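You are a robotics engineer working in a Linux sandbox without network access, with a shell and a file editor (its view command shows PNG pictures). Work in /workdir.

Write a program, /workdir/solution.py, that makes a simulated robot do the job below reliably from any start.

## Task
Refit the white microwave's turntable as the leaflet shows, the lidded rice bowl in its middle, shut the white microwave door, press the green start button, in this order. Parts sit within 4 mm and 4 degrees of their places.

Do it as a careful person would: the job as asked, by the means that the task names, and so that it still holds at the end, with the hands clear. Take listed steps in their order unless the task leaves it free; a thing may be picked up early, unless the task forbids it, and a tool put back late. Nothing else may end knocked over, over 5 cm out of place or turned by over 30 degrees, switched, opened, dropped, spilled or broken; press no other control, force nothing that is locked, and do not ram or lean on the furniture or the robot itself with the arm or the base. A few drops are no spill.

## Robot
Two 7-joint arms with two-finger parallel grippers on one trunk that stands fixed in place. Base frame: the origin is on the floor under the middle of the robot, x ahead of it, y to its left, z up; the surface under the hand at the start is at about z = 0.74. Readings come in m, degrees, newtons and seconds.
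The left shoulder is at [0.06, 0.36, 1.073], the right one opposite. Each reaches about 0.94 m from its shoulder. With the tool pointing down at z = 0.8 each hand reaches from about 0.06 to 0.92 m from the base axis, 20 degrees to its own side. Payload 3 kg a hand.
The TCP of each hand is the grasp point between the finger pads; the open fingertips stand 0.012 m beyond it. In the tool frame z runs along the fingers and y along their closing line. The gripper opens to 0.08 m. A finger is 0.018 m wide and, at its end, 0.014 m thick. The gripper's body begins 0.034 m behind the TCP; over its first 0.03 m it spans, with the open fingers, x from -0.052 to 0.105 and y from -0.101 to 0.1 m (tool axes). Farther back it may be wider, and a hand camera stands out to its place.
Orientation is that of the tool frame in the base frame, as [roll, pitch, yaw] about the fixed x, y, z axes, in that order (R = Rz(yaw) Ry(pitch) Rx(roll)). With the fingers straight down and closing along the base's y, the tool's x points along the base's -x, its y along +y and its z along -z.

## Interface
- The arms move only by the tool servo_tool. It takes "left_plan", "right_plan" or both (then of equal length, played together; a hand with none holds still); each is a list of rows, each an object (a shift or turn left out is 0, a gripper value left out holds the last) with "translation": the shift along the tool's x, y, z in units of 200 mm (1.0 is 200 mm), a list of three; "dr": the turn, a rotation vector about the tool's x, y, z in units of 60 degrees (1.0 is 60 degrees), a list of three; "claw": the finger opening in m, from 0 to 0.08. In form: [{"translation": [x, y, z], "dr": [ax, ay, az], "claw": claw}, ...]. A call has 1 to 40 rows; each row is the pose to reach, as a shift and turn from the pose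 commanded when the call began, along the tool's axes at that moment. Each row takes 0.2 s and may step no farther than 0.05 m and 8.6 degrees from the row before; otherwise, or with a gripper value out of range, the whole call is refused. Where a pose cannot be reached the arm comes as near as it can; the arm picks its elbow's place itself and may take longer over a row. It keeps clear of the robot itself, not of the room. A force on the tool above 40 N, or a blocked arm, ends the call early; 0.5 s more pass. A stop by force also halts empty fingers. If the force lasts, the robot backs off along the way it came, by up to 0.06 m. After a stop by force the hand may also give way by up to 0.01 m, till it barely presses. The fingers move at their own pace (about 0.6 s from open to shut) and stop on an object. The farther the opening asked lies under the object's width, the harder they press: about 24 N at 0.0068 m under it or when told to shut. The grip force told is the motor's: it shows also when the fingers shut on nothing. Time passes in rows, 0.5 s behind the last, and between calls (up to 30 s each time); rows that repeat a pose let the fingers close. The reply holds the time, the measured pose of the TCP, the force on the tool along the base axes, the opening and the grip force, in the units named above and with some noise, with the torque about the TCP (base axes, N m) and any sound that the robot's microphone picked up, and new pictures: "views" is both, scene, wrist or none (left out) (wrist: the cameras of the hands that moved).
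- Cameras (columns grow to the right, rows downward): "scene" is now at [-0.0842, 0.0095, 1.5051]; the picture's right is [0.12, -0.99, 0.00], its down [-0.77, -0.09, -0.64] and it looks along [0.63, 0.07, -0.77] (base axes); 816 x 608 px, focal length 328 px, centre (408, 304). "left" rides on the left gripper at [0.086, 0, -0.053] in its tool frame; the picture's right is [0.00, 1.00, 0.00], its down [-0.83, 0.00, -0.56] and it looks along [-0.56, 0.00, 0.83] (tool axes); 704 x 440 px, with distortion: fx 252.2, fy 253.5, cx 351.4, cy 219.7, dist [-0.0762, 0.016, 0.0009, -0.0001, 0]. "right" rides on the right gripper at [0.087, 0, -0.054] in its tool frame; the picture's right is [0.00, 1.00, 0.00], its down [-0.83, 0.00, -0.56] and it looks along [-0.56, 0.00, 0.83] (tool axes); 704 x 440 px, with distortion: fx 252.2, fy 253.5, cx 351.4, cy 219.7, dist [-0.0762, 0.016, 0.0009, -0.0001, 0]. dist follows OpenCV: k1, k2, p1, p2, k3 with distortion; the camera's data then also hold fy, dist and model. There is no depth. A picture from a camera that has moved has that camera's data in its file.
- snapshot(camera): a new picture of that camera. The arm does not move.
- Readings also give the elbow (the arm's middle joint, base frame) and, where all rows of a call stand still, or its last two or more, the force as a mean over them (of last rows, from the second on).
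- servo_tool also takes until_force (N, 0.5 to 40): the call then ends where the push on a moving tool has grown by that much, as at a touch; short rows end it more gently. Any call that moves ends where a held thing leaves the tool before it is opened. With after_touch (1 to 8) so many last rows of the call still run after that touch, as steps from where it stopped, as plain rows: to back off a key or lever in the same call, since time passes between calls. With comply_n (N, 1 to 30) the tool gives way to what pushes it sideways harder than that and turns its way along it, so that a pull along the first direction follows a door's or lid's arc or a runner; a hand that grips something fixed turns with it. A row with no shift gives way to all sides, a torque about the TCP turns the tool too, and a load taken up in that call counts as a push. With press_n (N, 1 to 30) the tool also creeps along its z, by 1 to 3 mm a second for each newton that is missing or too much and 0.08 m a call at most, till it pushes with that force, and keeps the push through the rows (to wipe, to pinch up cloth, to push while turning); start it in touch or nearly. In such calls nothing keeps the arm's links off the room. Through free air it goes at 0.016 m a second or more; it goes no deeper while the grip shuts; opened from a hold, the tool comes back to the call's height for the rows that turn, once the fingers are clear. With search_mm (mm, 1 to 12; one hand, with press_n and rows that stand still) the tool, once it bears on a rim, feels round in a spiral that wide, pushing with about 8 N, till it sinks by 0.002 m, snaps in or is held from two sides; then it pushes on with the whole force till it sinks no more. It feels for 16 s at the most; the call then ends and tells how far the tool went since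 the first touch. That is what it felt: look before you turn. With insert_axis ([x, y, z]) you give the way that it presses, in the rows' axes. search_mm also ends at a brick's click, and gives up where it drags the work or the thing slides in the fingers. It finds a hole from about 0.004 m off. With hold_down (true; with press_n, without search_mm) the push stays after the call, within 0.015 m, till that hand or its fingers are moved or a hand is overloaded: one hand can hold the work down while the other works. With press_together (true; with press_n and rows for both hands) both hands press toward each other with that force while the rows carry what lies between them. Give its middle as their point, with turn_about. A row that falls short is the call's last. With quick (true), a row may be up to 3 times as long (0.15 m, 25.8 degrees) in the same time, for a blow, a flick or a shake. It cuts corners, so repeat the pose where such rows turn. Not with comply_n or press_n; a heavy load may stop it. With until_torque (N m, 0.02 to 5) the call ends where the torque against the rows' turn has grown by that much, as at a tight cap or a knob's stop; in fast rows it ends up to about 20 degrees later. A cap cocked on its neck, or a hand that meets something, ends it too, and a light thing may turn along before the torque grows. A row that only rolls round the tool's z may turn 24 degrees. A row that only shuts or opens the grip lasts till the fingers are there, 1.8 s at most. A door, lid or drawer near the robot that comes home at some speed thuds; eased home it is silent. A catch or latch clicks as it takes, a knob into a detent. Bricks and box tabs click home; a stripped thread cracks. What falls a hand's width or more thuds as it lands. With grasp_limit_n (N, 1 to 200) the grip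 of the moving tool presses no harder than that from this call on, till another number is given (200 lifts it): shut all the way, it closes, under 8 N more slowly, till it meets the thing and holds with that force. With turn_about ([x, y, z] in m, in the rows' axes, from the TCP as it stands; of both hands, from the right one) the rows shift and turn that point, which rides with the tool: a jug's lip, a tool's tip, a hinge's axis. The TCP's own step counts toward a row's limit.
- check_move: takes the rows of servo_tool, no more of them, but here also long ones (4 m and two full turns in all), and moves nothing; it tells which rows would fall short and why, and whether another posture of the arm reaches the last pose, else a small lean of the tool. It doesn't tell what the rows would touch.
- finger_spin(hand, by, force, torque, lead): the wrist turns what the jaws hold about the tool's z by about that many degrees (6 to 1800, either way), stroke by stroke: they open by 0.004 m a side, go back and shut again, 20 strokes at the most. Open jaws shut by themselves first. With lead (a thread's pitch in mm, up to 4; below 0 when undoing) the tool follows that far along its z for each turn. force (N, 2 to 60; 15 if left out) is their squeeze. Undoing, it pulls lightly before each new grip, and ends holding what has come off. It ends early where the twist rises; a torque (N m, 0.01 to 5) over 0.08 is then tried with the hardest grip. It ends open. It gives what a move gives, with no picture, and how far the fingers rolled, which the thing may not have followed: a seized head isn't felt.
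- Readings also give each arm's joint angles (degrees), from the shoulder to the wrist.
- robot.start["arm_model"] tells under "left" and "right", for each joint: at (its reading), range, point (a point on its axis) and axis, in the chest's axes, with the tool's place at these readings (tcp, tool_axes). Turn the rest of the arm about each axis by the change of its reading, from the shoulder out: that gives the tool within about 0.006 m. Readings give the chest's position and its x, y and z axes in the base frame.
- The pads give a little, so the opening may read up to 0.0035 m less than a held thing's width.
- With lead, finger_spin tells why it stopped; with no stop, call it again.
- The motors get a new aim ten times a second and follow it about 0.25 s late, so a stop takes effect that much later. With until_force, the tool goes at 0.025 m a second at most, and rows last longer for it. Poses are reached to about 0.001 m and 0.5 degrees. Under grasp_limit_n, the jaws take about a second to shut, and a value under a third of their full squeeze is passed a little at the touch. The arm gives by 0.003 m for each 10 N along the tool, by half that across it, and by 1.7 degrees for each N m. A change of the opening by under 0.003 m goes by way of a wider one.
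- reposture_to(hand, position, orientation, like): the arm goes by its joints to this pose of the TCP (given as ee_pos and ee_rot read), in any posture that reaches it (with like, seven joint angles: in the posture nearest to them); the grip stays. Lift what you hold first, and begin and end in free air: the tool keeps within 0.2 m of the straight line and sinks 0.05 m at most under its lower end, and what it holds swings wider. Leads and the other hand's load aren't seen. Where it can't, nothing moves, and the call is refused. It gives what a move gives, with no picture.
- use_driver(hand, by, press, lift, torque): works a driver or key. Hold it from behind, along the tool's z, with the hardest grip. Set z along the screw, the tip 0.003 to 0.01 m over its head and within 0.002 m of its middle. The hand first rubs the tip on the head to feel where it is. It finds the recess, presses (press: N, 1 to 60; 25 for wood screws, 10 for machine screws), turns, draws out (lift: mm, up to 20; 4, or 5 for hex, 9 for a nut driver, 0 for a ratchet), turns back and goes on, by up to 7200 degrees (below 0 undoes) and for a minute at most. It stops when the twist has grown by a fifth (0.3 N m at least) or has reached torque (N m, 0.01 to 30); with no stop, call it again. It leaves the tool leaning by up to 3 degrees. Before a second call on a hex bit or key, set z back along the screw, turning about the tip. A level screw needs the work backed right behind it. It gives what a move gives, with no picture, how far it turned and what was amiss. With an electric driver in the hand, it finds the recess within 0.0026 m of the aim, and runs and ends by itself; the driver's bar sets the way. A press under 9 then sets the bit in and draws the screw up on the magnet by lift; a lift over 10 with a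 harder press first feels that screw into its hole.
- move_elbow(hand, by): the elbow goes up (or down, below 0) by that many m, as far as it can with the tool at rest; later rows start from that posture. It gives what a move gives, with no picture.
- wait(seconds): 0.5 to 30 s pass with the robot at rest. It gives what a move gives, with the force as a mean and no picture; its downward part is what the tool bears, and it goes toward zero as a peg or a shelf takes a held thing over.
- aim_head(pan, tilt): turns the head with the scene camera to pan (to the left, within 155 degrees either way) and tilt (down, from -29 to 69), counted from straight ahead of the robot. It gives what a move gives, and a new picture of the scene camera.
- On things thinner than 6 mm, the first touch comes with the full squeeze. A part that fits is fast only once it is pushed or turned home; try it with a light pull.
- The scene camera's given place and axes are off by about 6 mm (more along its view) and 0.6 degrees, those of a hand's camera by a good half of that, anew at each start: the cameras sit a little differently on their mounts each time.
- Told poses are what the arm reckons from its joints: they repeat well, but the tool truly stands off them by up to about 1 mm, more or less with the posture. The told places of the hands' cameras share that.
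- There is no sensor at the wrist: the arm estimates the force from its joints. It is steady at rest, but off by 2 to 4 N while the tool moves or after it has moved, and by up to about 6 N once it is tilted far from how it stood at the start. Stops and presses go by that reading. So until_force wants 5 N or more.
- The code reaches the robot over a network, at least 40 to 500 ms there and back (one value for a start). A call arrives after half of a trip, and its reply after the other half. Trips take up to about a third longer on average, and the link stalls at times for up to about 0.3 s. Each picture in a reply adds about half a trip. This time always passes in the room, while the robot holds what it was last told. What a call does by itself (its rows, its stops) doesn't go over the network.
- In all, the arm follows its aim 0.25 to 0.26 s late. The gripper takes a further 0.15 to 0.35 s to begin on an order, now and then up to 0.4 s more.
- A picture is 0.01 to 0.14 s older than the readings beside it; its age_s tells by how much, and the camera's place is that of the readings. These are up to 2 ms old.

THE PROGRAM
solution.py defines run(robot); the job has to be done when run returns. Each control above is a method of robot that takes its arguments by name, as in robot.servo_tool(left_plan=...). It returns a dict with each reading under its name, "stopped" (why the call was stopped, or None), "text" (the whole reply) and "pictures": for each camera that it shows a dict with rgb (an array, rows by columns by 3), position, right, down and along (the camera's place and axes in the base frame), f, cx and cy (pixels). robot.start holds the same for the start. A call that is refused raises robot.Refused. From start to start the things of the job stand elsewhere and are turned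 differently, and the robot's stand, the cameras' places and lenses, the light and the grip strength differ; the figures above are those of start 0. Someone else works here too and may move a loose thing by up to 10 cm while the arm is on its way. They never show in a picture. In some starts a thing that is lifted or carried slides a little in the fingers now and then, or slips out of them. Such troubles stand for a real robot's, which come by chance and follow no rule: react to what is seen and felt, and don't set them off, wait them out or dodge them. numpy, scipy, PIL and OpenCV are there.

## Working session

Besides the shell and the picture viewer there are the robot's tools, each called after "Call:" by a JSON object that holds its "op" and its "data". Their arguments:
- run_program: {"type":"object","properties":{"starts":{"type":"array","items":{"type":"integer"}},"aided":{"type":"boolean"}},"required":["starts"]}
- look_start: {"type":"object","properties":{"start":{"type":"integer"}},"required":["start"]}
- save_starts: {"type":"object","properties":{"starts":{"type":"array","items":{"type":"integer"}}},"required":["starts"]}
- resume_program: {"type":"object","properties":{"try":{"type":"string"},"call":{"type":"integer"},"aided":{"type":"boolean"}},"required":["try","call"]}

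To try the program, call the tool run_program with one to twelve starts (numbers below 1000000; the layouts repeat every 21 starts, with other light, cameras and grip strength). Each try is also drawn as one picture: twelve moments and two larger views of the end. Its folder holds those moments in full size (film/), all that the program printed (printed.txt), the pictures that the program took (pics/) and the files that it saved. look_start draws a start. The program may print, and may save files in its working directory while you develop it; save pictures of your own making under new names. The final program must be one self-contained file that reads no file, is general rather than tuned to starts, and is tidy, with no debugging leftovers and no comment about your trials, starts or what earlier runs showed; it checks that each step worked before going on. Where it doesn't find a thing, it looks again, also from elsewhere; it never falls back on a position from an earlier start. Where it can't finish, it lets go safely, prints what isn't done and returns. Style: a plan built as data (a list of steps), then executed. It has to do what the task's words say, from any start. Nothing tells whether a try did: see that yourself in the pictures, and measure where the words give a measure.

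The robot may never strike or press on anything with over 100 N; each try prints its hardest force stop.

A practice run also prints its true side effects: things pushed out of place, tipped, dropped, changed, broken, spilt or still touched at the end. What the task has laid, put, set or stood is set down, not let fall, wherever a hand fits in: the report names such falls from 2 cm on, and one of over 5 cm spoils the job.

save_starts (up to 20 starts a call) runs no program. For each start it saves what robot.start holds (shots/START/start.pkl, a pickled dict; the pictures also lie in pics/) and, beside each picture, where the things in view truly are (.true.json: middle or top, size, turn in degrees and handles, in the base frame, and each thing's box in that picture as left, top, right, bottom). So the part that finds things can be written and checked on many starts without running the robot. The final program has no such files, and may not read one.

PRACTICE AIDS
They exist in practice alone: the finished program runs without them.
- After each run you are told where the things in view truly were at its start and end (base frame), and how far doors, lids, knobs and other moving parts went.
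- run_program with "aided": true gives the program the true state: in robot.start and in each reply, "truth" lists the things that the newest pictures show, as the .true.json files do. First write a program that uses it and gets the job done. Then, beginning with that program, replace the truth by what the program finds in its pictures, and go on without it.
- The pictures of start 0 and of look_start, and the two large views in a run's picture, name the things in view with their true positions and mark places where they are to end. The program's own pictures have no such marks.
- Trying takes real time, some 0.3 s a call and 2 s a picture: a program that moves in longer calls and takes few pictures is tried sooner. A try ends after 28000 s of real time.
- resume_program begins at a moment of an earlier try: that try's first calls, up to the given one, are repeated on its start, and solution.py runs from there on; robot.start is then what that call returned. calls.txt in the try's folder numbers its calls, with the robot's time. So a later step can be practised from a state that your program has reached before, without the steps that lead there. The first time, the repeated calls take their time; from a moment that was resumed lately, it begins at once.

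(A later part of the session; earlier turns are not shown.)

```bash
cd /workdir/dev; cat d_cell.py e_survey.py
```

```text
# ---------------------------------------------------------------- moving the robot

PARKED = np.array([0.0, -50, 0, 125, 0, 105, 90])
ROOMY = .012


class Trouble(Exception):
    """A step did not work out."""


class Obstacles:
    """Boxes, upright posts (x, y, top, radius) and balls to keep clear of."""

    def __init__(self, boxes, posts, balls):
        self.boxes, self.posts, self.balls = np.float32(boxes), posts, balls

    def gap(self, balls):
        """Least clearance of each set of balls."""
        centres = np.float32(balls[..., :3]).reshape(-1, 3)
        x, y, z = (np.maximum(self.boxes[:, 0, i, None] - c, c - self.boxes[:, 1, i, None])
                   for i, c in enumerate(centres.T))
        gaps = [outside(x, y, z),
                outside(cdist(self.posts[:, :2], centres[:, :2]) - self.posts[:, 3:],
                        centres[:, 2] - self.posts[:, 2:3]),
                cdist(self.balls[:, :3], centres) - self.balls[:, 3:]]
        return (np.concatenate(gaps).min(0).reshape(balls.shape[:-1]) - balls[..., 3]).min(-1)

    def gap_along(self, balls, poses):
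        """Least clearance of a body over some placements."""
        return self.gap(carried(balls, np.array([k.p for k in poses]), np.array([k.R for k in poses]))).min()


def outside(*excesses):
    """Signed distance to a solid, from how far a point lies beyond it along each of its axes."""
    return np.sqrt(sum(np.maximum(e, 0) ** 2 for e in excesses)) + np.minimum(np.max(excesses, 0), 0)


def dense(way, stride=.02, degrees=6):
    return [way[0]] + [pose for a, b in zip(way, way[1:]) for pose in a.steps_to(b, stride, degrees)]


class Cell:
    """The robot, and what it knows of the room."""

    def __init__(self, robot):
        self.robot = robot
        self.readings = dict(robot.start)
        self.places = {}
        self.sounds = []
        self.failures = []      # trips of the present step that were stopped on the way
        self.corrections = 0    # how often its part was taken up again in the cavity
        self.upturned = False   # whether the coupler was last seen with its bore up
        self.door = OPEN_DOOR
        self.left, self.right = self.arms = Arm(self, "left"), Arm(self, "right")
        self.stand_at(Pose((0, 0, 0)))

    def stand_at(self, base):
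        """Sets where the robot's base is in the room's frame."""
        self.base = base
        chest = base * Pose.from_axes(self.readings["chest position"], self.readings["chest axes"])
        for arm, inward in zip(self.arms, (-1, 1)):
            arm.chain = Chain(self.readings["arm_model"][arm.name], chest, inward)
        self.posts = np.array([(*(arm.chain.points[1] + UP * .06), .1) for arm in self.arms]
                              + [(*base.apply((-.14, 0, 1.6)), .03), (*base.apply((-2, 0, .74)), 2.19)])

    def call(self, control, **arguments):
        try:
            reply = getattr(self.robot, control)(**arguments)
        except self.robot.Refused as refusal:
            raise Trouble(f"{control} was refused: {refusal}") from None
        self.readings.update(reply)
        self.sounds.append(reply.get("heard") or "")
        return reply

    def heard(self, sound):
        return any(sound in noise for noise in self.sounds)

    def seat_of(self, part):
        """Where a part belongs; the bowl and the lid follow what they stand on."""
        support, share = {BOWL: (PLATE, .5), LID: (BOWL, 1)}.get(part, (None, 0))
        return np.append(self.places[support].p[:2] * share if support else (0, 0), part.seat)

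    def seated(self, part, within):
        place = self.places[part]
        offset = place.p - self.seat_of(part)
        return np.linalg.norm(offset) < within and offset[2] < .003 and place.tilt < part.least_tilt

    def obstacles(self, without=(), balls=np.empty((0, 4))):
        parts = [placed(part.balls, place) for part, place in self.places.items() if part not in without]
        return Obstacles(np.concatenate([FURNITURE, self.door]), self.posts, np.concatenate([balls, *parts]))


class Arm:
    JOINT_WEIGHTS = np.array([1, 1, .8, .8, .5, .4, .25])

    def __init__(self, cell, name):
        self.cell, self.name = cell, name
        self.chain = None
        self.mount_error = Pose((0, 0, 0))
        self.load = None        # the part in the fingers
        self.hold = None        # and its pose in the tool frame
        self.trail = []         # the tool's ways, and the postures left, since it took the part up

    def read(self, key):
        return np.array(self.cell.readings[f"{self.name}_{key}"], float)

    @property
    def pose(self):
        R = Rotation.from_euler("xyz", self.read("ee_rot"), degrees=True).as_matrix()
        return self.cell.base * Pose(self.read("ee_pos"), R)

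    @property
    def posture(self):
        return self.read("joint angles")

    @property
    def opening(self):
        return float(self.read("opening"))

    @property
    def other(self):
        return self.cell.left if self is self.cell.right else self.cell.right

    def look(self):
        picture = self.cell.call("snapshot", camera=self.name)["pictures"][self.name]
        told = Pose.from_axes(picture["position"], [picture[axis] for axis in ("right", "down", "along")])
        fingers = placed(finger_balls(self.opening + .01) + (0, 0, 0, .002), self.pose)
        return View(picture, self.pose * self.mount_error * self.pose.inverse() * self.cell.base * told,
                    self.cell.obstacles(PARTS, fingers))

    # -- moves of the tool

    def servo(self, poses, claws=None, **options):
        """Plays one row per pose; gives the reason for a stop, if any."""
        origin = self.pose
        for first in range(0, len(poses), 40):
            rows = [{"translation": (origin.inverse().apply(pose.p) / .2).tolist(),
                     "dr": (np.degrees(origin.rotvec_to(pose)) / 60).tolist()} for pose in poses[first:first + 40]]
            if claws is not None:
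                for row, claw in zip(rows, np.broadcast_to(claws, len(poses))[first:]):
                    row["claw"] = float(np.clip(claw, 0, .08))
            stopped = self.cell.call("servo_tool", **{f"{self.name}_plan": rows}, **options)["stopped"]
            if stopped:
                return stopped
            origin = poses[first + len(rows) - 1]
        return None

    def move(self, *goals, stride=.03, degrees=7, claw=None, **options):
        """Goes through free air on straight lines."""
        way = dense([self.pose, *goals], stride, degrees)
        stopped = self.servo(way[1:] + way[-1:], claw, **options)
        self.trail.append(way[:np.argmin([np.linalg.norm(pose.p - self.pose.p) for pose in way]) + 1])
        if stopped or np.linalg.norm(self.pose.p - goals[-1].p) > .012:
            raise Trouble(f"the {self.name} arm did not get through: {stopped or 'out of reach'}")

    def touch(self, goal, force=6, stride=.003):
        """Creeps toward a pose; tells whether it met something."""
        return bool(self.servo(self.pose.steps_to(goal, stride, 2), until_force=force))

    def grip(self, opening, force=200):
        self.servo([self.pose] * 3, opening, grasp_limit_n=force)

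    def retrace(self):
        """Takes its load back by the way it came, till that bears again."""
        for number, stretch in reversed(list(enumerate(self.trail))):
            if not isinstance(stretch, list):
                self.travel(stretch)
            elif number:
                self.servo(dense([self.pose, *stretch[::-1]], .03, 7))
            else:
                self.servo(dense([self.pose, *stretch[::-1]], .004, 2), until_force=12)

    # -- planning

    def obstacles(self, without=()):
        other = self.other
        return self.cell.obstacles((*without, self.load), other.balls(other.posture[None])[0])

    def hand_balls(self):
        """Balls that cover the hand and its load, in the tool frame."""
        load = [placed(self.load.balls, self.hold)] if self.load else []
        return np.concatenate([HAND_BALLS, finger_balls(self.opening), *load])

    def balls(self, Q):
        return np.concatenate([self.chain.links(Q), carried(self.hand_balls(), *self.chain.frames(Q)[:2])], 1)

    def follow(self, Q, way, obstacles):
        """Runs postures along a way; gives those that get through and the least room each had."""
        room = np.full(len(Q), np.inf)
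        for pose in dense(way):
            if len(Q):
                Q, miss = self.chain.approach(Q, pose, 2)
                room = np.min([room, obstacles.gap(self.chain.links(Q)), .0013 * (self.chain.slack(Q) + 1)], 0)
                alive = (room > 0) & (miss < .03)
                Q, room = Q[alive], room[alive]
        return Q, room

    def plan(self, way, obstacles):
        """The least room that the arm has on a way, and the posture to begin it in."""
        Q, room = self.follow(self.chain.postures(way[-1]), way[::-1], obstacles)
        if not len(Q):
            return 0.0, None
        best = np.argmax(np.minimum(room, .025) - 2e-5 * np.abs(Q - self.posture) @ self.JOINT_WEIGHTS)
        return room[best], Q[best]

    def route(self, goal, stride):
        """Postures that lead to another one, clear of the room (two random trees, then shortcuts)."""
        obstacles, ends = self.obstacles(), np.array([self.posture, goal])
        end_gaps = obstacles.gap(self.balls(ends)) - .003

        def length(change):
            return np.linalg.norm(change * self.JOINT_WEIGHTS, axis=-1)

        def advance(a, b):
            Q = np.linspace(a, b, int(length(a - b) / 2.5) + 2)
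            needed = np.minimum(.03, (end_gaps + .0006 * length(Q[:, None] - ends)).min(1))
            free = obstacles.gap(self.balls(Q)) > needed
            return (b, True) if free.all() else (Q[max(np.argmin(free) - 1, 0)], False)

        random = np.random.default_rng(stride)
        trees = [[[ends[0]]], [[ends[1]]]]
        joined = advance(*ends)[1]
        for k in range(500):
            if joined:
                break
            aim = ends[0] + (ends[1] - ends[0]) * random.random() + (0, -20, 0, 0, 0, 15, 0)
            aim = np.clip(aim + random.normal(size=7) * min(15 + k / 5, 50), self.chain.low + 4, self.chain.high - 4)
            for tree in (trees[k % 2], trees[1 - k % 2]):
                branch = min(tree, key=lambda branch: length(branch[-1] - aim))
                aim, joined = advance(branch[-1], aim)
                tree.append(branch + [aim])
        if not joined:
            raise Trouble(f"the {self.name} arm found no free way")
        way = trees[0][-1] + trees[1][-1][::-1]
        way = way[:1] + [q for a, b in zip(way, way[1:]) for q in np.linspace(a, b, 5)[1:]]
        stops, i = [], 0
        while i < len(way) - 1:
            k = next(k for k in range(len(way) - 1, i, -1) if k == i + 1 or advance(way[i], way[k])[1])
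            stops += list(np.linspace(way[i], way[k], int(length(way[i] - way[k]) / stride) + 2)[1:])
            i = k
        return stops

    def travel(self, goal):
        """Goes by the joints to a posture."""
        self.trail.append(self.posture)
        for stride in (55, 35, 70, 22, 45, 28):
            for q in self.route(goal, stride):
                pose = self.cell.base.inverse() * self.chain.pose(q)
                angles = Rotation.from_matrix(pose.R).as_euler("xyz", degrees=True)
                try:
                    reply = self.cell.call("reposture_to", hand=self.name, position=pose.p.tolist(),
                                           orientation=angles.tolist(), like=q.tolist())
                except Trouble:
                    break
                if reply["stopped"]:
                    raise Trouble(f"the {self.name} arm did not get through: {reply['stopped']}")
                if np.abs(self.posture - q).max() > 20:
                    break
            else:
                return
        raise Trouble(f"the {self.name} arm could not take up its posture")

    def openings_near(self, pose):
        """Poses in open air that the hand reaches from a pose on a straight line, the best first."""
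        shifts = np.array(list(product(np.arange(0, -.3, -.04), (0, -.04, .04), (0, .02, .05, .09, .14))))
        p = (pose.p + np.linspace(0, 1, 9)[:, None, None] * shifts).reshape(-1, 3)
        gaps = self.obstacles().gap(carried(self.hand_balls(), p, pose.R[None])).reshape(9, -1)
        merit = np.minimum(gaps[-1], .04) - .05 * np.linalg.norm(shifts, axis=1)
        free = gaps.min(0) > min(gaps[0, 0] - .001, .008)
        return [pose + shift for shift in shifts[free][np.argsort(-merit[free])][:25:5]]

    def way_out(self):
        exits = (pose for pose in self.openings_near(self.pose) if self.glides([pose], [], self.obstacles(), 0))
        return next(exits, self.pose)

    def go(self, *way, without=()):
        """Goes to the first pose of a way, in a posture in which the arm can follow the rest."""
        obstacles = self.obstacles(without)
        if self.glides(way[:1], way[1:], obstacles, ROOMY):
            return self.move(way[0])
        room, posture, entry = 0, None, None
        for pose, wanted in (*product(self.openings_near(way[0]), [ROOMY]), (way[0], .003)):
            if room < wanted and (planned := self.plan([pose, *way], obstacles))[0] > room:
                (room, posture), entry = planned, pose
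        if posture is None:
            raise Trouble(f"the {self.name} arm has no room for its move")
        enough = min(.7 * room, ROOMY)
        if self.glides(way[:1], way[1:], obstacles, enough):
            return self.move(way[0])
        leave = self.way_out()
        for rise in (0, .04, .08):
            lead = [leave, leave + UP * rise, entry + UP * rise, entry, way[0]]
            if self.glides(lead, way[1:], obstacles, enough):
                return self.move(*lead)
        self.move(leave)
        self.travel(posture)
        self.move(way[0])

    def glides(self, lead, rest, obstacles, enough):
        """Whether straight moves through some poses are free, and leave the arm enough room for the rest."""
        here, hand, around = self.pose, self.hand_balls(), self.obstacles()
        needed = min(around.gap_along(hand, [here, lead[-1]]) - .002, .015)
        if around.gap_along(hand, dense([here, *lead])) < needed:
            return False
        Q, _ = self.follow(self.posture[None], dense([here, *lead])[1:], around)
        return (self.follow(Q, [lead[-1], *rest], obstacles)[1] > enough).any()

    def park(self):
        if np.abs(self.posture - PARKED).max() > 8:
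            self.move(self.way_out())
            self.travel(PARKED)


def roomiest(cell, ways):
    """Takes an arm, its fingers shut, to the beginning of the first way that it has room for."""
    for enough in (ROOMY, 0):
        for way, arm in product(ways, cell.arms[::-1]):
            if arm.plan(way, cell.obstacles())[0] > enough:
                arm.other.park()
                arm.grip(0)
                arm.go(*way)
                cell.sounds.clear()
                return arm, way
    raise Trouble("neither arm has room for the move")


# ---------------------------------------------------------------- finding things

INSPECTION = tool((-.13, 0, .862), 0, 20)


def withdraw_hands(cell):
    """Up, straight back and aside: safe before anything is known of the room."""
    for arm in cell.arms:
        here = arm.pose
        way = [Pose((*here.p[:2], 1.18), here.R), Pose((.33, here.p[1], 1.18), here.R)]
        arm.move(*way, *[arm.chain.pose(PARKED)] * (arm is cell.left), claw=.08)


def calibrate_camera(arm):
    """Finds how the camera sits on its mount from where it sees the finger pads."""
    arm.mount_error = Pose((0, 0, 0))
    view = arm.look()
    view.camera = arm.pose.inverse() * view.camera
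    span = (.012, .001)
    seen, score = search(view, pad_outline(arm.opening), arm.mount_error, grid(x=span, y=span, z=span),
                         (.003, .003, .004, .4, .4, .4), blur=2.0, tries=2)
    if score < .6:
        raise Trouble(f"the {arm.name} camera does not see its fingers")
    arm.mount_error = seen.inverse()


def find_microwave(cell):
    arm = cell.right
    ahead = Pose((.75, .05, 0))
    for vantage in ((.33, -.2, 1.15), (.3, -.1, 1.2), (.3, -.3, 1.2), (.36, 0, 1.2)):
        arm.move(tool(vantage, 0, 90, 180))
        view = arm.look()
        room, score = search(view, MICROWAVE_OUTLINE, ahead, grid(x=(.18, .005), y=(.25, .006), yaw=(8, 4)),
                             (.01, .01, .0003, 0, 0, 2), blur=2.0)
        if score > .45:
            break
    else:
        raise Trouble("the microwave was not found")
    cell.stand_at(room.inverse())
    cell.left.park()
    arm.go(OVERVIEWS[0])
    room, _ = search(arm.look(), MICROWAVE_OUTLINE, Pose((0, 0, 0)), grid(x=(.008, .002), y=(.008, .002), yaw=(1, .5)),
                     (.004, .004, 0, 0, 0, .5))
    cell.stand_at(room.inverse() * cell.base)
    arm.go(INSPECTION)
    cell.stand_at(cell.base + -spot_shaft(arm.look()))


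def contrast(view, centres, bright, dark):
    """For each centre, from -1 to 1: how clearly a level circle of one radius is brighter than one of another."""
    grey = cv2.GaussianBlur(np.log(view.rgb.mean(2) + 8), (0, 0), .8)
    first, second = (sample(grey, view.project(centres[:, None] + radius * heading(np.arange(0, 360, 15))))
                     for radius in (bright, dark))
    return np.tanh((first - second) / .15).mean(1)


def spot_shaft(view):
    """How far off its expected place a close picture shows the drive shaft: a bright top, dark all round."""
    shifts = grid(x=(.008, .0002), y=(.008, .0002))[:, :3]
    return shifts[np.argmax(contrast(view, SHAFT_TOP + shifts, .0017, .0033))]


def spot(view, part, middle, reach):
    """The best match for a part that lies level within reach (x, y) of a point, and its score."""
    step = np.linalg.norm(view.camera.p - middle) / 130
    offsets = grid(x=(reach[0], step), y=(reach[1], step), yaw=(52, 15) if part is COUPLER else (0, 1))
    spread = (.004, .004, 0, 0, 0, 15 if part.marks else 0)
    tint, turns, fits = part.tint_at(Pose(middle)), grid(yaw=(60, 1.5)), []
    for pose, _ in matches(view, part.body(UP), Pose(middle), offsets, spread, tint):
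        if part.marks:
            pose = level(pose.p, pose.yaw + turns[np.argmax(view.scores(part.marks(UP), pose, turns)), 5])
        fits.append(settle(view, part.outline(view, pose), pose, spread, tint, (3, 2, 2)))
    pose, score = best_of(fits)
    return level(pose.p, wrap(pose.yaw, 120)), score


def refine(view, part, guesses, reach, spread, close=True):
    """The best match for a part near any of some poses, of which the first is the likeliest, and its score."""
    step = np.linalg.norm(view.camera.p - guesses[0].p) / 130
    tint = part.tint_at(guesses[0], close)
    offsets, starts, fits = grid(x=(reach, step), y=(reach, step)), [], []
    for guess in guesses:
        scores = view.scores(part.outline(view, guess), guess, offsets, tint, 1.5)
        starts.append((guess + offsets[np.argmax(scores), :3], scores.max()))
    for pose, score in [(guesses[0], 0)] + sorted(starts, key=lambda start: -start[1])[:3]:
        for reaches in ((7, 6, 5), (4, 3, 3), (2.5, 2, 2)):
            pose, score = settle(view, part.outline(view, pose), pose, spread, tint, reaches)
        fits.append((pose, score))
    return max(fits, key=lambda fit: fit[1] - 6 * np.linalg.norm(fit[0].p - guesses[0].p)
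               - .3 * np.linalg.norm(guesses[0].rotvec_to(fit[0])))


OVERVIEWS = [tool((-.33, -.17, 1.0), 0, 50), tool((-.33, -.05, .93), 0, 45), tool((-.3, -.3, .95), -10, 50),
             tool((-.36, -.12, .9), 0, 30), tool((-.24, -.4, .97), -20, 50)]


def sighting(view, part, middle, reach):
    """The best match for a part in a region, and its score; it may lean, or lie on something."""
    flat, score = spot(view, part, np.array(middle), reach)
    perched, better = refine(view, part, [flat], .002, (.004, .004, .004, 3, 3, 2), close=False)
    raised = perched.tilt > part.least_tilt or perched.p[2] - middle[2] > (.004 if inside(flat) else .006)
    return (perched, better) if raised and better > score + .03 else (flat, score)


def note(cell, view, part, regions, clarity=1.0):
    """Notes where a picture shows a part, and tells whether it does."""
    place, score = best_of(sighting(view, part, *region) for region in regions)
    log('inspect' if inside(place) else 'survey', part.name, place.p, round(place.yaw), round(float(score), 2), err(cell, part, place))
    if shown := score > clarity * part.least_score:
        cell.places[part] = place
    return shown


def waiting_area(part):
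    return [((-.12, -.43, part.rest), (.2, .14)) if part is PLATE else ((-.24, -.14, part.rest), (.15, .33))]


def cavity(part):
    heights = {part.seat, min(part.seat, BOWL.seat)}
    return [(UP * part.seat, (.008, .008))] + [((-part.radius / 2, 0, z), (.135 - part.radius / 2, .15 - part.radius))
                                               for z in heights]


def look_from(cell, vantage):
    """A picture from the right hand, taken as near to a pose as there is room."""
    arm = cell.right
    cell.left.park()
    hand, around = np.concatenate([HAND_BALLS, finger_balls(.08)]), arm.obstacles()
    poses = [vantage + (-back, 0, back / 4) for back in np.arange(0, .21, .04)]
    arm.go(next((pose for pose in poses if around.gap_along(hand, [pose]) > .01), poses[-1]))
    if arm.opening < .07:
        arm.grip(.08)
    return arm.look()


def inspect(cell, part):
    """Looks into the cavity for a part; with the plate, the ring under it is noted too."""
    laden = BOWL in cell.places and inside(cell.places[BOWL])
    view = look_from(cell, INSPECTION + ((-.04, 0, .01) if laden else 0))
    clarity = .8 if laden and part is PLATE else 1
    if part is PLATE:
        note(cell, view, RING, cavity(RING)[:1], .7 * clarity)
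    return note(cell, view, part, cavity(part), clarity)


def find(cell, part):
    """Looks from one place after another till the part is seen; notes the parts that wait as well."""
    if part in cell.places and inside(cell.places[part]) and inspect(cell, part):
        return
    for vantage in OVERVIEWS:
        view = look_from(cell, vantage)
        for other in PARTS[PARTS.index(part) + 1:]:
            note(cell, view, other, waiting_area(other))
        if note(cell, view, part, waiting_area(part) + cavity(part)):
            return
    if not inspect(cell, part):
        raise Trouble(f"the {part.name} was not found")
```

```bash
cd /workdir/dev; cat f_transfer.py h_job.py; cat z_dev.py
```

```text
# ---------------------------------------------------------------- choosing how to carry a part

def pinch(point, yaw, dip, roll=0):
    """Tool pose that has the lowest corner of the pads at a point."""
    pose = tool(point, yaw, dip, roll)
    return pose * Pose((.009 * np.sign(pose.R[2, 0]), 0, -.012))


def penalty(room, enough):
    return 4 * max(0, 1 - room / enough) ** 2 if room > 0 else np.inf


DRAGS = sorted((np.array([x, y, 0]) for x in np.arange(-.1, .03, .02) for y in np.arange(-.06, .07, .02)),
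               key=np.linalg.norm)
OPEN_COUNTER = np.array([-.28, -.02, COUNTER])
STAGING_SPOTS = list(product(np.arange(-.34, -.17, .04), np.arange(-.28, .09, .04), [COUNTER]))


@dataclass(eq=False)
class Grip:
    pose: Pose          # of the tool, in the part's frame
    width: float
    cost: float = 0
    enters: bool = True

    @property
    def opening(self):
        return self.width + .014


@dataclass
class Trip:
    cost: float = np.inf
    grip: Grip = None
    drag: np.ndarray = None     # shift along the counter before the part is lifted
    goal: Pose = None           # where the part ends
    arm: Arm = None
    way: list = None            # what the arm follows from the start without a change of posture

    def __lt__(self, other):
        return self.cost < other.cost


class Planner:
    """Finds an arm, a grip and a free way that bring a part to its seat, or else to a handier spot."""

    part = None
    grips = ()
    drags = DRAGS
    hands = ("right", "left")
    carry_height = .803
    hover = .016            # how far over its seat it arrives
    fair_cost = np.inf      # above this, a stop on the counter for a new grip is considered
    may_swing = True        # whether the arm may take up another posture with the part in hand

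    def __init__(self, cell, ignoring=None):
        self.cell, self.place = cell, cell.places[self.part]
        self.harmless = [self.part, ignoring, *(part for part, place in cell.places.items() if inside(place))]
        self.around = cell.obstacles(self.harmless)
        self.within = inside(self.place) and self.place.p[2] > self.part.seat - .02
        if self.within:
            self.drags, self.may_swing = DRAGS[:1], False
            self.carry_height = max(self.place.p[2] + .004, self.part.seat + self.hover)

    # -- the stretches of a trip, as tool poses

    def approach(self, grip, place):
        grasp = place * grip.pose
        slant = grasp.R[:, 2] * -.035 + UP * (0 if inside(place) else .02)
        return [grasp + slant, grasp + slant * .3, grasp]

    def lift(self, grip, place, drag):
        grasp = place * grip.pose
        return [grasp + UP * .003, grasp + (drag + UP * .003), grasp + (drag + UP * (self.carry_height - place.p[2]))]

    def passage(self, grip, goal):
        return []

    def descent(self, grip, goal):
        back = PANEL - .015 - self.part.radius if inside(goal) and not self.within else 0
        return [goal * grip.pose + (back, 0, self.carry_height - goal.p[2]), goal * grip.pose + UP * self.hover]

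    def onward(self, grip, goal):
        return self.passage(grip, goal) + self.descent(grip, goal) + self.approach(grip, goal)[::-1]

    # -- what they cost

    def crowding(self, way, grip, loaded):
        """A cost for how near hand and part come to other things."""
        way, small = dense(way, .012), finger_balls(grip.opening)
        if loaded:
            small = np.concatenate([finger_balls(grip.width), placed(self.part.balls, grip.pose.inverse())])
        cost = penalty(self.around.gap_along(HAND_BALLS, way) - .002, .012)
        return cost if cost == np.inf else cost + penalty(self.around.gap_along(small, way), .005)

    def fetching(self, grip, place, drags):
        """Cost of taking the part up from a place, and the drag that frees it."""
        faces_robot = (place * grip.pose).R[0, 2] < -.3
        cost = np.inf if faces_robot else self.crowding(self.approach(grip, place), grip, False)
        best, best_drag = np.inf, None
        for drag in drags:
            extra = 10 * np.linalg.norm(drag)
            if cost + extra < cost + best:
                extra += self.crowding(self.lift(grip, place, drag), grip, True) / 2
                best, best_drag = (extra, drag) if extra < best else (best, best_drag)
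        return grip.cost + cost + best, best_drag

    def yaw_cost(self, yaw):
        return abs(yaw) / 400

    def seatings(self, grip):
        """Yields (cost, seat) for the ways that the part, so held, goes in."""
        for yaw in range(-180, 180, 10):
            seat = level(self.cell.seat_of(self.part), yaw)
            cost = self.yaw_cost(yaw) if (seat * grip.pose).R[0, 2] > .3 else np.inf
            for way, loaded in ((self.approach(grip, seat), False), (self.descent(grip, seat), True)):
                cost += cost < np.inf and self.crowding(way, grip, loaded)
            if cost < np.inf:
                yield cost, seat

    # -- the search

    def direct_trips(self, place, seatings, drags):
        trips = []
        for grip, seats in seatings.items():
            fetch, drag = self.fetching(grip, place, drags)
            trips += [Trip(fetch + cost, grip, drag, seat) for cost, seat in seats if fetch < np.inf]
        return sorted(trips)

    def fetches(self):
        """The beginnings of trips, the cheapest first."""
        fetches = ((grip, *self.fetching(grip, self.place, self.drags)) for grip in self.grips)
        return sorted(Trip(cost, grip, drag) for grip, cost, drag in fetches)

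    def free_spots(self):
        spots = [level(*spot) for spot in product(STAGING_SPOTS, (-40, -20, 0, 20) if self.part.marks else [0])]
        return [spot for spot in spots if self.around.gap_along(self.part.balls + (0, 0, .01, .01), [spot]) > 0]

    def handy_spots(self, seatings):
        """Free spots on the counter from which the part can go straight to its seat, with the cost of that."""
        onward = [(self.direct_trips(spot, seatings, DRAGS[:1]), spot) for spot in self.free_spots()]
        onward = sorted((entry for entry in onward if entry[0]), key=lambda entry: entry[0][0])
        return [(self.cheapest(trips[:4], spot).cost, spot) for trips, spot in onward[:16]]

    def staged_trip(self, spots):
        """The best trip to any of some (cost, spot) on the counter."""
        trips, spots = [], sorted(spots, key=lambda entry: entry[0])[:5]
        for fetch, (onward, spot), yaw in product(self.fetches()[:8], spots, range(0, 360, 120 if self.part.marks else 20)):
            goal = level(spot.p, spot.yaw + yaw)
            cost = self.fetching(fetch.grip, goal, DRAGS[:1])[0] + abs(wrap(goal.yaw - self.place.yaw)) / 90
            trips.append(Trip(fetch.cost + cost + onward, fetch.grip, fetch.drag, goal))
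        return self.cheapest(sorted(trips), self.place)

    def cheapest(self, trips, place):
        """Gives the trips an arm; returns the best one."""
        best = Trip()
        for trip, (rank, name) in product(trips[:40], enumerate(self.hands)):
            if (cost := trip.cost + rank) < best.cost:
                arm, grip = getattr(self.cell, name), trip.grip
                first = self.approach(grip, place) + self.lift(grip, place, trip.drag)
                second = self.onward(grip, trip.goal)
                cost += self.crowding([first[-1], second[0]], grip, True) / 2
                cost += sum(1 + 2 * (grip is failed.grip) for failed in self.cell.failures if arm is failed.arm)
                for total, ways in [(cost, [first + second])] + [(cost + 2, [first, second])] * self.may_swing:
                    for way in ways:
                        total += total < best.cost and 2 * penalty(arm.plan(way, self.around)[0], .02)
                    best = min(best, Trip(total, grip, trip.drag, trip.goal, arm, ways[0]))
        return best

    def choose(self):
        seatings = {grip: seats for grip in self.grips
                    if (grip.enters or self.within) and (seats := list(self.seatings(grip)))}
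        direct = self.cheapest(self.direct_trips(self.place, seatings, self.drags), self.place)
        staged = self.staged_trip(self.handy_spots(seatings)) if direct.cost > self.fair_cost else Trip()
        return staged if staged.cost + 3 < direct.cost else direct

    def footprint(self):
        """Balls that cover the hand where it is low over the counter as it takes the part."""
        way = self.approach(self.fetches()[0].grip, self.place)
        balls = np.concatenate([placed(HAND_BALLS, pose) for pose in way])
        return balls[balls[:, 2] - balls[:, 3] < .82]


# ---------------------------------------------------------------- the steps

def get_ready(cell, attempt):
    if attempt == 0:
        withdraw_hands(cell)
    for arm in cell.arms:
        calibrate_camera(arm)
    cell.stand_at(Pose((0, 0, 0)))
    find_microwave(cell)
    return True


def find_parts(cell, attempt):
    for part in PARTS:
        if part not in cell.places:
            find(cell, part)
    return True


def next_trip(cell, kind):
    """A part's best trip, or first one that takes the bowl out of its way; and the transfer that makes it."""
    kind = CouplerFlip if cell.upturned else kind
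    transfer = kind(cell)
    trip = transfer.choose()
    if trip.cost > 10 and kind.part.seat < BOWL.seat and kind(cell, BOWL).choose().cost + 4 < trip.cost:
        mover = BowlTransfer(cell)
        aside = mover.out_of_the_way()
        if aside.arm and np.linalg.norm(aside.goal.p - mover.place.p) > .02:
            return mover, aside
    return transfer, trip


def fit(kind):
    """The step that brings a part to its seat and looks whether it sits there."""
    part = kind.part

    def act(cell, attempt):
        find(cell, part)
        if kind(cell).done():
            return True
        transfer, trip = next_trip(cell, kind)
        transfer.run(trip)
        return inside(trip.goal) and inspect(cell, part) and kind(cell).done()

    return act


def nudge_plate(cell, shift):
    """The fingertips tip the plate's near side down and slide it; toward the back the ring goes along."""
    spot = pinch((-.095, 0, BOWL.seat), 0, 42)
    arm, (above, down) = roomiest(cell, [[spot + UP * .025, spot + UP * -.007]])
    shift = shift + .0008 * heading(bearing(shift))
    log('nudge', shift)
    arm.move(spot + UP * .004, stride=.01)
    arm.move(down, down, down + shift, down + shift, spot + (shift + UP * .005), stride=.002)
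    arm.move(above)


def centre_turntable(cell, attempt):
    """A ring off to the front or a side is nudged; one too far back comes forward as the plate is let down anew."""
    if not inspect(cell, PLATE):
        raise Trouble("the glass turntable was not seen")
    ring, plate = (cell.places[part].p * (1, 1, 0) for part in (RING, PLATE))
    ring_off, plate_off = np.linalg.norm([ring, plate], axis=1)
    laden = inside(cell.places[BOWL])
    close = (.0036 if laden else .0026) + .0002 * attempt
    in_the_way = ring_off > close and plate @ ring < -.002 * ring_off
    if ring_off > close and ring[0] < abs(ring[1]) - .0015 and not in_the_way:
        nudge_plate(cell, (max(-ring[0] - .0008, abs(ring[1]) / 3), -ring[1], 0))
    elif max(ring_off, -plate[0] - .0006) > close + .0001 and ring[0] > .0015 and not laden:
        transfer = PlateTransfer(cell)
        transfer.run(transfer.choose())
    elif plate_off > max(close, ring_off) or in_the_way:
        x, y, _ = plate * (-.55 if laden else -1)
        nudge_plate(cell, (min(x, max(x - ring[0], 0) / 2), y, 0))
    else:
        return ring_off < .0045
    return False


def shut_door(cell, attempt):
    """The fingertips push the door round by its outer face and ease it home."""
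    homes = [tool((PANEL - .012, y, .995), 0, dip, 180) for y, dip in product((-.07, -.02), (78, 88))]
    arcs = [[home.turned(UP, -angle, HINGE) for angle in range(97, 3, -3)] for home in homes]
    arm, way = roomiest(cell, [[arc[0] + UP * .07, *arc] for arc in arcs])
    arm.move(*way[1:], stride=.013)
    met = arm.touch(arm.pose + (.03, 0, 0), 15 + 5 * attempt, .002)
    home = met and abs(arm.pose.p[0] - homes[0].p[0]) < .005
    arm.move(arm.pose + (-.04, 0, .01))
    cell.door = SHUT_DOOR if home else OPEN_DOOR
    return home and (cell.heard("click") or attempt > 0)


def press_start(cell, attempt):
    presses = [tool(START_BUTTON, yaw, 12) * Pose((0, 0, -.012)) for yaw in (0, -10, 10)]
    arm, (before, press) = roomiest(cell, [[press + (-.08, 0, 0), press] for press in presses])
    span = (.01, .001)
    shift, score = search(arm.look(), BUTTON_OUTLINE, Pose((0, 0, 0)), grid(y=span, z=span), (0, .002, .002, 0, 0, 0),
                          "green")
    log('button', shift.p, score)
    if score < .3:
        raise Trouble("the green button was not seen")
    arm.move(press + shift.p + (-.012, 0, 0))
    arm.touch(press + shift.p + (.008, 0, 0), 8 + 3 * attempt, .001)
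    arm.move(before)
    return cell.heard("click")


@dataclass
class Step:
    title: str
    act: Callable       # does the step, or a part of it, and tells whether it is then done
    attempts: int


PLAN = [
    Step("find the microwave", get_ready, 2),
    Step("find the parts", find_parts, 2),
    Step("put the drive coupler on the shaft", fit(CouplerTransfer), 10),
    Step("lay the roller ring in its track", fit(RingTransfer), 14),
    Step("set the glass turntable on the coupler", fit(PlateTransfer), 6),
    Step("centre the turntable and its ring", centre_turntable, 10),
    Step("stand the rice bowl in its middle", fit(BowlTransfer), 8),
    Step("put the lid on the bowl", fit(LidTransfer), 10),
    Step("see that the turntable is still centred", centre_turntable, 6),
    Step("shut the door", shut_door, 3),
    Step("press the green start button", press_start, 3),
]


def carry_out(cell, step):
    cell.failures, cell.corrections = [], 0
    for attempt in range(step.attempts):
        try:
            if step.act(cell, attempt):
                return True
        except Trouble as trouble:
            print(f"{step.title}: {trouble}")
    return False


def run(robot):
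    cell = Cell(robot)
    for number, step in enumerate(PLAN):
        if not carry_out(cell, step):
            for arm in cell.arms[:2 * number]:
                with suppress(Trouble):
                    arm.park()
            print("Not done:", "; ".join(step.title for step in PLAN[number:]))
            return
    print("Done.")


import pickle, time, traceback, base64, sys
np.set_printoptions(precision=4, suppress=True, linewidth=200)
META = []; TRUTH = {}; NCALL = [0]; VERBOSE = [True]
_call, _look = Cell.call, Arm.look
LOG = open('log.txt', 'w', buffering=1); _print = print
def log(*a): _print(*a, file=LOG)
def print(*a): log(*a); _print(*a)
def call(self, control, **kw):
    NCALL[0] += 1
    try:
        rep = _call(self, control, **kw)
    except Trouble as t:
        log('  #%d REFUSED' % NCALL[0], t); raise
    for t in rep.get('truth') or []: TRUTH[t['name']] = dict(t, call=NCALL[0])
    h = kw.get('hand') or ('left' if 'left_plan' in kw else 'right' if 'right_plan' in kw else None)
    if h:
        a = getattr(self, h); P = a.pose; z = P.R[:, 2]
        extra = {k: v for k, v in rep.items() if not k.startswith(('left', 'right', 'chest', 'head', 'stopped in', 'stops so')) and k not in ('t', 'text', 'pictures', 'truth', 'taken') and v}
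        log('  #%d %s %s t%.0f' % (NCALL[0], h[0], control[:4], rep['t']), P.p, 'h%.0f d%.0f' % (np.degrees(np.arctan2(z[1], z[0])), P.dip),
              'F', a.read('wrist_force').round(1), 'o%.4f g%.0f' % (a.opening, a.read('grip_force')), 'q', a.posture.round().astype(int).tolist(),
              ('off %.0f' % np.abs(a.posture - kw['like']).max()) if 'like' in kw else '', extra or '')
    return rep
def look(self):
    v = _look(self); c = self.cell
    META.append(dict(call=NCALL[0], hand=self.name, camera=(v.camera.p, v.camera.R), base=(c.base.p, c.base.R), tool=(self.pose.p, self.pose.R), opening=self.opening,
                     by=[sys._getframe(k).f_code.co_name for k in (1, 2)], load=self.load and self.load.name, hold=self.load and (self.hold.p, self.hold.R),
                     truth={k: t for k, t in TRUTH.items() if t['call'] == NCALL[0]}))
    pickle.dump(META, open('meta.pkl', 'wb'))
    return v
Cell.call, Arm.look = call, look
NAMES = {COUPLER: ('drive coupler', .006), RING: ('roller ring', .007), PLATE: ('small glass turntable', .004), BOWL: ('bowl of lemon rice', .0275), LID: ('splatter lid', .018)}
def true_pose(cell, part):
    n, h = NAMES[part]; t = TRUTH[n]; yaw = t['yaw'] + 90
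    off = {COUPLER: .004, RING: .0052}.get(part, 0)
    return cell.base * level(np.array(t['centre']) - UP * h - off * heading(yaw), yaw)
def save_state(cell, tag, step=0):
    pr = lambda P: P and (P.p, P.R)
    st = dict(step=step, call=NCALL[0], readings={k: v for k, v in cell.readings.items() if k not in ('pictures', 'text', 'truth')}, base=pr(cell.base), truth=TRUTH,
              places={p.name: pr(P) for p, P in cell.places.items()}, arms=[(pr(a.mount_error), a.load and a.load.name, pr(a.hold)) for a in cell.arms])
    pickle.dump(st, open('state_%s.pkl' % tag, 'wb')); log('STATE', tag, 'call', NCALL[0], 't', cell.readings['t'], frame_err(cell) if tag == '0' else '')
def make_cell(robot):
    for t in robot.start.get('truth') or []: TRUTH[t['name']] = dict(t, call=0)
    if not STATE: return Cell(robot)
    st = pickle.loads(base64.b64decode(STATE)); TRUTH.update(st['truth']); NCALL[0] = st['call']
    class R: start = st['readings']
    cell = Cell(R); cell.readings.update(robot.start); cell.robot = robot; cell.stand_at(Pose(*st['base'])); by = {p.name: p for p in PARTS}
    cell.places = {by[n]: Pose(*P) for n, P in st['places'].items()}
    for a, (m, l, h) in zip(cell.arms, st['arms']): a.mount_error, a.load, a.hold = Pose(*m), by.get(l), h and Pose(*h)
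    return cell
def err(cell, part, P):
    t = TRUTH.get(NAMES[part][0])
    if not t: return ''
    T = true_pose(cell, part)
    h = UP * NAMES[part][1]
    return 'ERR %s %.0f true %s yaw %.0f tilt %s%s' % (((P.apply(h) - T.apply(h)) * 1e3).round(1), wrap(P.yaw - T.yaw, 120), T.p.round(3), T.yaw, t['tilt'], '' if t['call'] == NCALL[0] else ' (old)')
def frame_err(cell):
    return TRUTH and ((cell.base.apply(np.array(TRUTH['white microwave door']['pivot']) * (1, 1, 0) + (.161, -.168, 0)) * 1e3).round(1), round(cell.base.yaw, 2))
def begin(robot):
    cell = make_cell(robot)
    if not STATE:
        withdraw_hands(cell)
        for a in cell.arms: calibrate_camera(a)
        find_microwave(cell)
        log('frame', frame_err(cell))
        save_state(cell, 'begin')
    return cell
def show(cell,a,tag,parts=None):
    v=a.look()
    for p in parts or (PLATE,):
        t=TRUTH[NAMES[p][0]]; c=cell.base.apply(t['centre']); d=turn(UP,-a.pose.heading)@(c-a.pose.p)
        if t['call']==NCALL[0]: log(tag,p.name[-5:],c.round(4),'yaw',t['yaw']+90,'tilt',t['tilt'],t['foot_top_z'],'rel',(d*1e3).round(1),'o %.4f'%a.opening,'F',a.read('wrist_force').round(1),'T',a.read('wrist_torque').round(2))
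    return v
def pin(cell): cell.stand_at(Pose(-(np.array(TRUTH['white microwave door']['pivot'])*(1,1,0)+(.161,-.168,0))))
```

```bash
cd /workdir/dev; head -270 g_parts.py
```

```text
# ---------------------------------------------------------------- handling the parts

class Transfer(Planner):
    """Takes a part up, carries it and sets it down."""

    arm = grip = taken_at = None
    tolerance = .0033   # how far off its seat the part may be seen in the end
    press = .002        # how far under its place it is aimed
    slide = .01         # how far it may have slid in the fingers
    leeway = np.inf     # with more sag than this it is put back for a new grip
    sinkings = (0, .0035, .007, .01)

    def run(self, trip):
        self.cell.corrections += self.within
        if trip.arm is None:
            self.dislodge()
            raise Trouble(f"there was no free way to fetch the {self.part.name}")
        self.arm, self.grip = trip.arm, trip.grip
        try:
            self.fetch(trip)
            self.deliver(trip.goal)
        except Trouble:
            self.cell.failures += [trip] * (not self.lost())
            self.back_out()
            raise
        self.release()

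    def done(self):
        return self.cell.seated(self.part, self.tolerance)

    def dislodge(self):
        """Shifts a part that offers no grip, if there is a means to."""

    def back_out(self):
        """Puts a part that is still held back by the way it came, and frees the fingers."""
        arm, place = self.arm, self.place
        if arm.load and self.lost():
            self.put_down()
        elif arm.load:
            arm.retrace()
            place = place + (arm.pose.p - self.taken_at.p) * (1, 1, 0)
            arm.load, self.cell.places[self.part] = None, place
        arm.grip(max(arm.opening, self.grip.opening))
        if np.linalg.norm(arm.pose.p - (place * self.grip.pose).p) < .05:
            arm.servo(dense([arm.pose, *self.approach(self.grip, place)[1::-1]], .008))

    def lost(self):
        return self.arm.opening < max(self.grip.width / 3, .001)

    @property
    def held(self):
        """The grip as it has turned out, but for the part's tilt."""
        part = self.arm.pose * self.arm.hold
        return Grip(level(part.p, part.yaw).inverse() * self.arm.pose, self.grip.width)

    def watch(self, target):
        """Takes a picture, and makes sure in it that nothing has been moved into the way to a place."""
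        cell, view = self.cell, self.arm.look()
        for other in {RING, BOWL, LID}.intersection(cell.places).difference(self.harmless):
            seen, score = spot(view, other, cell.places[other].p, (.11, .11))
            if score > .47 and .012 < np.linalg.norm(seen.p - cell.places[other].p) < .11:
                log('moved', other.name, seen.p, err(cell, other, seen))
                cell.places[other] = seen
                self.around = cell.obstacles(self.harmless)
                if not inside(target) and self.fetching(self.grip, target, DRAGS[:1])[0] == np.inf:
                    raise Trouble(f"the {other.name} has come into the way")
        return view

    def confirm(self, view, place):
        """The part's exact place in a close picture; a grazing view counts for little."""
        seen, score = refine(view, self.part, [place], .01, (.003, .003, 0, 0, 0, 2))
        log('confirm', seen.p - place.p, round(float(score), 2), err(self.cell, self.part, seen))
        if score < .6 * self.part.least_score:
            raise Trouble(f"the {self.part.name} is no longer where it was")
        sight = view.camera.p - place.apply(self.part.balls[:, :3].mean(0))
        return seen + (place.p - seen.p) * max(0, 1 - 2.5 * sight[2] ** 2 / (sight @ sight))

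    def fetch(self, trip):
        arm = self.arm
        arm.other.park()
        arm.go(*trip.way, without=[self.part])
        self.take(self.confirm(self.watch(self.place), self.place), trip.drag)
        self.check_load(self.watch(trip.goal))

    def take(self, place, drag):
        arm, grip = self.arm, self.grip
        arm.grip(grip.opening)
        self.close_in(self.approach(grip, place)[1], 10)
        place = self.confirm(self.watch(place), place)
        self.close_in(place * grip.pose, 6)
        arm.grip(0, 200 if grip.enters else 16)
        self.pick_up(arm.pose.inverse() * place)
        arm.move(*self.lift(self.held, place, drag), stride=.015)

    def close_in(self, pose, force):
        if self.arm.touch(pose, force, force / 2000) and np.linalg.norm(self.arm.pose.p - pose.p) > .004:
            raise Trouble(f"the hand met something on its way to the {self.part.name}")

    def deliver(self, goal):
        if self.may_swing:
            self.arm.go(*self.onward(self.held, goal))
        self.carry(goal)
        (self.seat if inside(goal) else self.lower)(goal)

    def carry(self, goal):
        self.arm.move(*self.descent(self.held, goal)[:-1], stride=.02, degrees=4)
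        self.check_load(self.watch(goal))

    def pick_up(self, hold):
        if not -.005 < self.arm.opening - self.grip.width < .007:
            raise Trouble(f"the fingers missed the {self.part.name}")
        self.arm.load, self.arm.hold, self.arm.trail, self.taken_at = self.part, hold, [], self.arm.pose
        del self.cell.places[self.part]

    def put_down(self):
        part = self.arm.pose * self.arm.hold
        self.cell.places[self.part], self.arm.load = level(part.p, part.yaw), None

    def slips(self, pose):
        """Poses that the held part may have turned and sunk to."""
        about = self.arm.pose
        return [pose.turned(about.R[:, 1], degrees, about.p) + UP * -sunk
                for sunk, degrees in product(self.sinkings, (0, -4, 4, -8, 8, -13, 13))]

    def check_load(self, view):
        """Sees how the part sits in the fingers."""
        arm, part = self.arm, self.part
        seen, score = refine(view, part, self.slips(arm.pose * arm.hold), self.slide, (.002, .002, .002, 2, 2, 3))
        log('load', seen.p - (arm.pose * arm.hold).p, 'tilt', round(seen.tilt, 1), round(float(score), 2), err(self.cell, part, seen))
        if part is PLATE and inside(seen): log('    ring', (true_pose(self.cell, RING).p * 1e3).round(1)[:2], 'coupler', round(true_pose(self.cell, COUPLER).yaw), 'F', arm.read('wrist_force').round(1)) if TRUTH else 0
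        if self.lost() or score < .18:
            raise Trouble(f"the {part.name} has slipped")
        arm.hold = arm.pose.inverse() * seen
        sag = arm.pose.p[2] - self.grip.pose.p[2] + part.balls[:, 2].min() - placed(part.balls, seen)[:, 2].min()
        if sag > self.leeway * (1 + len(self.cell.failures) / 4) and not inside(seen):
            raise Trouble(f"the {part.name} has sagged in the fingers")

    def bring(self, goal):
        """The tool pose that shifts the held part to a place and turns it to that place's yaw."""
        held = self.arm.pose * self.arm.hold
        return self.arm.pose.turned(UP, goal.yaw - held.yaw, held.p) + (goal.p - held.p)

    def seat(self, goal):
        self.arm.move(self.bring(goal + UP * self.hover), stride=.02)
        view = self.arm.look()
        self.check_load(view)
        self.lower(goal + self.seat_shift(view))

    def seat_shift(self, view):
        """How far off its expected place a picture shows the seat."""
        return 0

    def lower(self, goal):
        """Lets the part down till it bears; returns how far above the goal it then is."""
        self.arm.move(self.bring(goal + UP * self.hover), stride=.015)
        self.arm.touch(self.bring(goal + UP * -self.press), stride=.0015)
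        return (self.arm.pose * self.arm.hold).p[2] - goal.p[2]

    def release(self):
        arm, grip = self.arm, self.held
        arm.grip(grip.width + .006)
        self.put_down()
        arm.move(*self.approach(grip, self.cell.places[self.part])[1::-1], stride=.008)


def coupler_grips():
    """Across two lobe tips for the way in; steep ones, also on a lobe or in a notch, for tight spots."""
    for side in range(0, 360, 60):
        sign = 1 if side % 120 else -1
        tips, lobe, notch = sign * .0072 * heading(side), sign * -.017 * heading(side), sign * -.0046 * heading(side)
        for dip in (40, 44):
            yield Grip(pinch(tips + UP * .002, side, dip), .0337)
        for skew in (0, -12, 12):
            yield Grip(pinch(tips + UP * .005, side + skew, 36), .0337, 3 + abs(skew) / 12, False)
        for (point, yaw, width), skew, (dip, roll), height in product(
                ((tips, side, .0337), (lobe, side, .0086), (notch, side + 90, .03)), (0, -12, 12),
                ((39, 0), (48, 0), (58, 0), (70, 0), (83, 0), (64, 180), (73, 180), (83, 180)), (.002, .005)):
            corner = point + UP * height - heading(yaw) * .008 * (dip - 45) / 45
            yield Grip(pinch(corner, yaw + skew, dip, roll), width, abs(skew) / 12 + 300 * height, False)


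class CouplerTransfer(Transfer):
    part, grips, fair_cost, sinkings = COUPLER, list(coupler_grips()), 8, (0, .0035)

    def yaw_cost(self, yaw):
        """The lobes are to lie between the plate's studs, and the plate comes in a little turned."""
        return abs(wrap(yaw - self.cell.places[PLATE].yaw - 21, 120) / 10) ** 3 + abs(yaw) / 400

    def confirm(self, view, place):
        """A view from above also shows whether the dark bore faces up."""
        place = super().confirm(view, place)
        hub_tops = place.p + UP * .017 + grid(x=(.002, .0005), y=(.002, .0005))[:, :3]
        if self.grip.pose.dip < 60 and self.cell.upturned != (contrast(view, hub_tops, .006, .002).max() > .86):
            self.cell.upturned = not self.cell.upturned
            raise Trouble("the drive coupler lies the other way up")
        return place

    def seat(self, goal):
        arm = self.arm
        arm.move(goal * self.held.pose + (-.038, 0, .017))
        view = arm.look()
        self.check_load(view)
        goal = goal + spot_shaft(view)
        log('goal', goal.p)
        self.cell.sounds.clear()
        height = self.lower(goal)
        log('height', height, self.cell.heard("snap"))
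        if not self.cell.heard("snap"):
            arm.servo([arm.pose] * 8, press_n=10, insert_axis=(-arm.pose.R[2]).tolist(),
                      **({"search_mm": 4} if height > .004 else {}))


class CouplerFlip(CouplerTransfer):
    """An upturned coupler is rolled over and leant on its free lobe near the counter's edge, where the camera
    can hang down; let go, it tips onto its foot."""

    def seatings(self, grip):
        for y, yaw in product(np.arange(-.28, .03, .05), (0, -25, 25)):
            goal = tool((COUNTER_EDGE + .045, y, COUNTER + .025), yaw, 14, 180) * grip.pose.inverse()
            if grip.enters and placed(COUPLER.balls, goal)[:, 2].min() < COUNTER + .016:
                yield self.crowding(self.onward(grip, goal), grip, False), goal

    def onward(self, grip, goal):
        return [goal * grip.pose + UP * .03, *self.approach(grip, goal)[::-1]]

    def deliver(self, goal):
        self.arm.go(*self.onward(self.grip, goal))
        self.arm.touch(goal * self.grip.pose + UP * -.006, 5, .0015)
        self.cell.upturned = False


def ring_grips():
    for at, side, dip in product(range(5, 360, 10), (-90, 90), (42, 50)):
        if abs(wrap(at, 120)) > 12:
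            yield Grip(pinch(.0835 * heading(at) + UP * .002, at + side, dip), .006, 2)


class RingTransfer(Transfer):
    part, grips, fair_cost = RING, list(ring_grips()), 16
    tolerance, press, leeway = .005, .0009, .004

    def yaw_cost(self, yaw):
        """One wheel is to stand at the back, where the plate comes down first."""
        return (wrap(yaw, 120) / 8) ** 2 + abs(yaw) / 400

    @staticmethod
    def drift(ring):
        """How far the plate will push it sideways, toward the far wheel."""
        return heading(wrap(ring.yaw, 120)) * (0, .005, 0)

    def seat_shift(self, view):
        coupler, score = refine(view, COUPLER, [self.cell.places[COUPLER]], .005, (.003, .003, 0, 0, 0, 2))
        log('   ref', coupler.p, round(float(score), 2))
        return coupler.p * (1, 1, 0) * (score > .4) - self.drift(self.arm.pose * self.arm.hold)

    def dislodge(self):
        """The shut fingers reach into the ring and draw it toward the open counter."""
        ways = []
        for drag in sorted(DRAGS[9:], key=lambda drag: np.linalg.norm(self.place.p + drag - OPEN_COUNTER)):
            if self.within or self.around.gap_along(RING.balls, [self.place + (drag + UP * .002)]) < 0:
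                continue
            pull = heading(bearing(drag))
            hook = self.place.p + pull * .06 + UP * .004
            for yaw, first_dip, last_dip in product((90, 65, 45, 25, 0, -30), (37, 60), (40, 60, 80)):
                first, last = pinch(hook, yaw, first_dip), pinch(hook + drag, yaw, last_dip)
                way = [first + UP * .04, first, last + pull * .01, last, last + UP * .04]
                if len(ways) < 12 and self.around.gap_along(HAND_BALLS, dense(way)) > .003:
                    ways.append(way)
```

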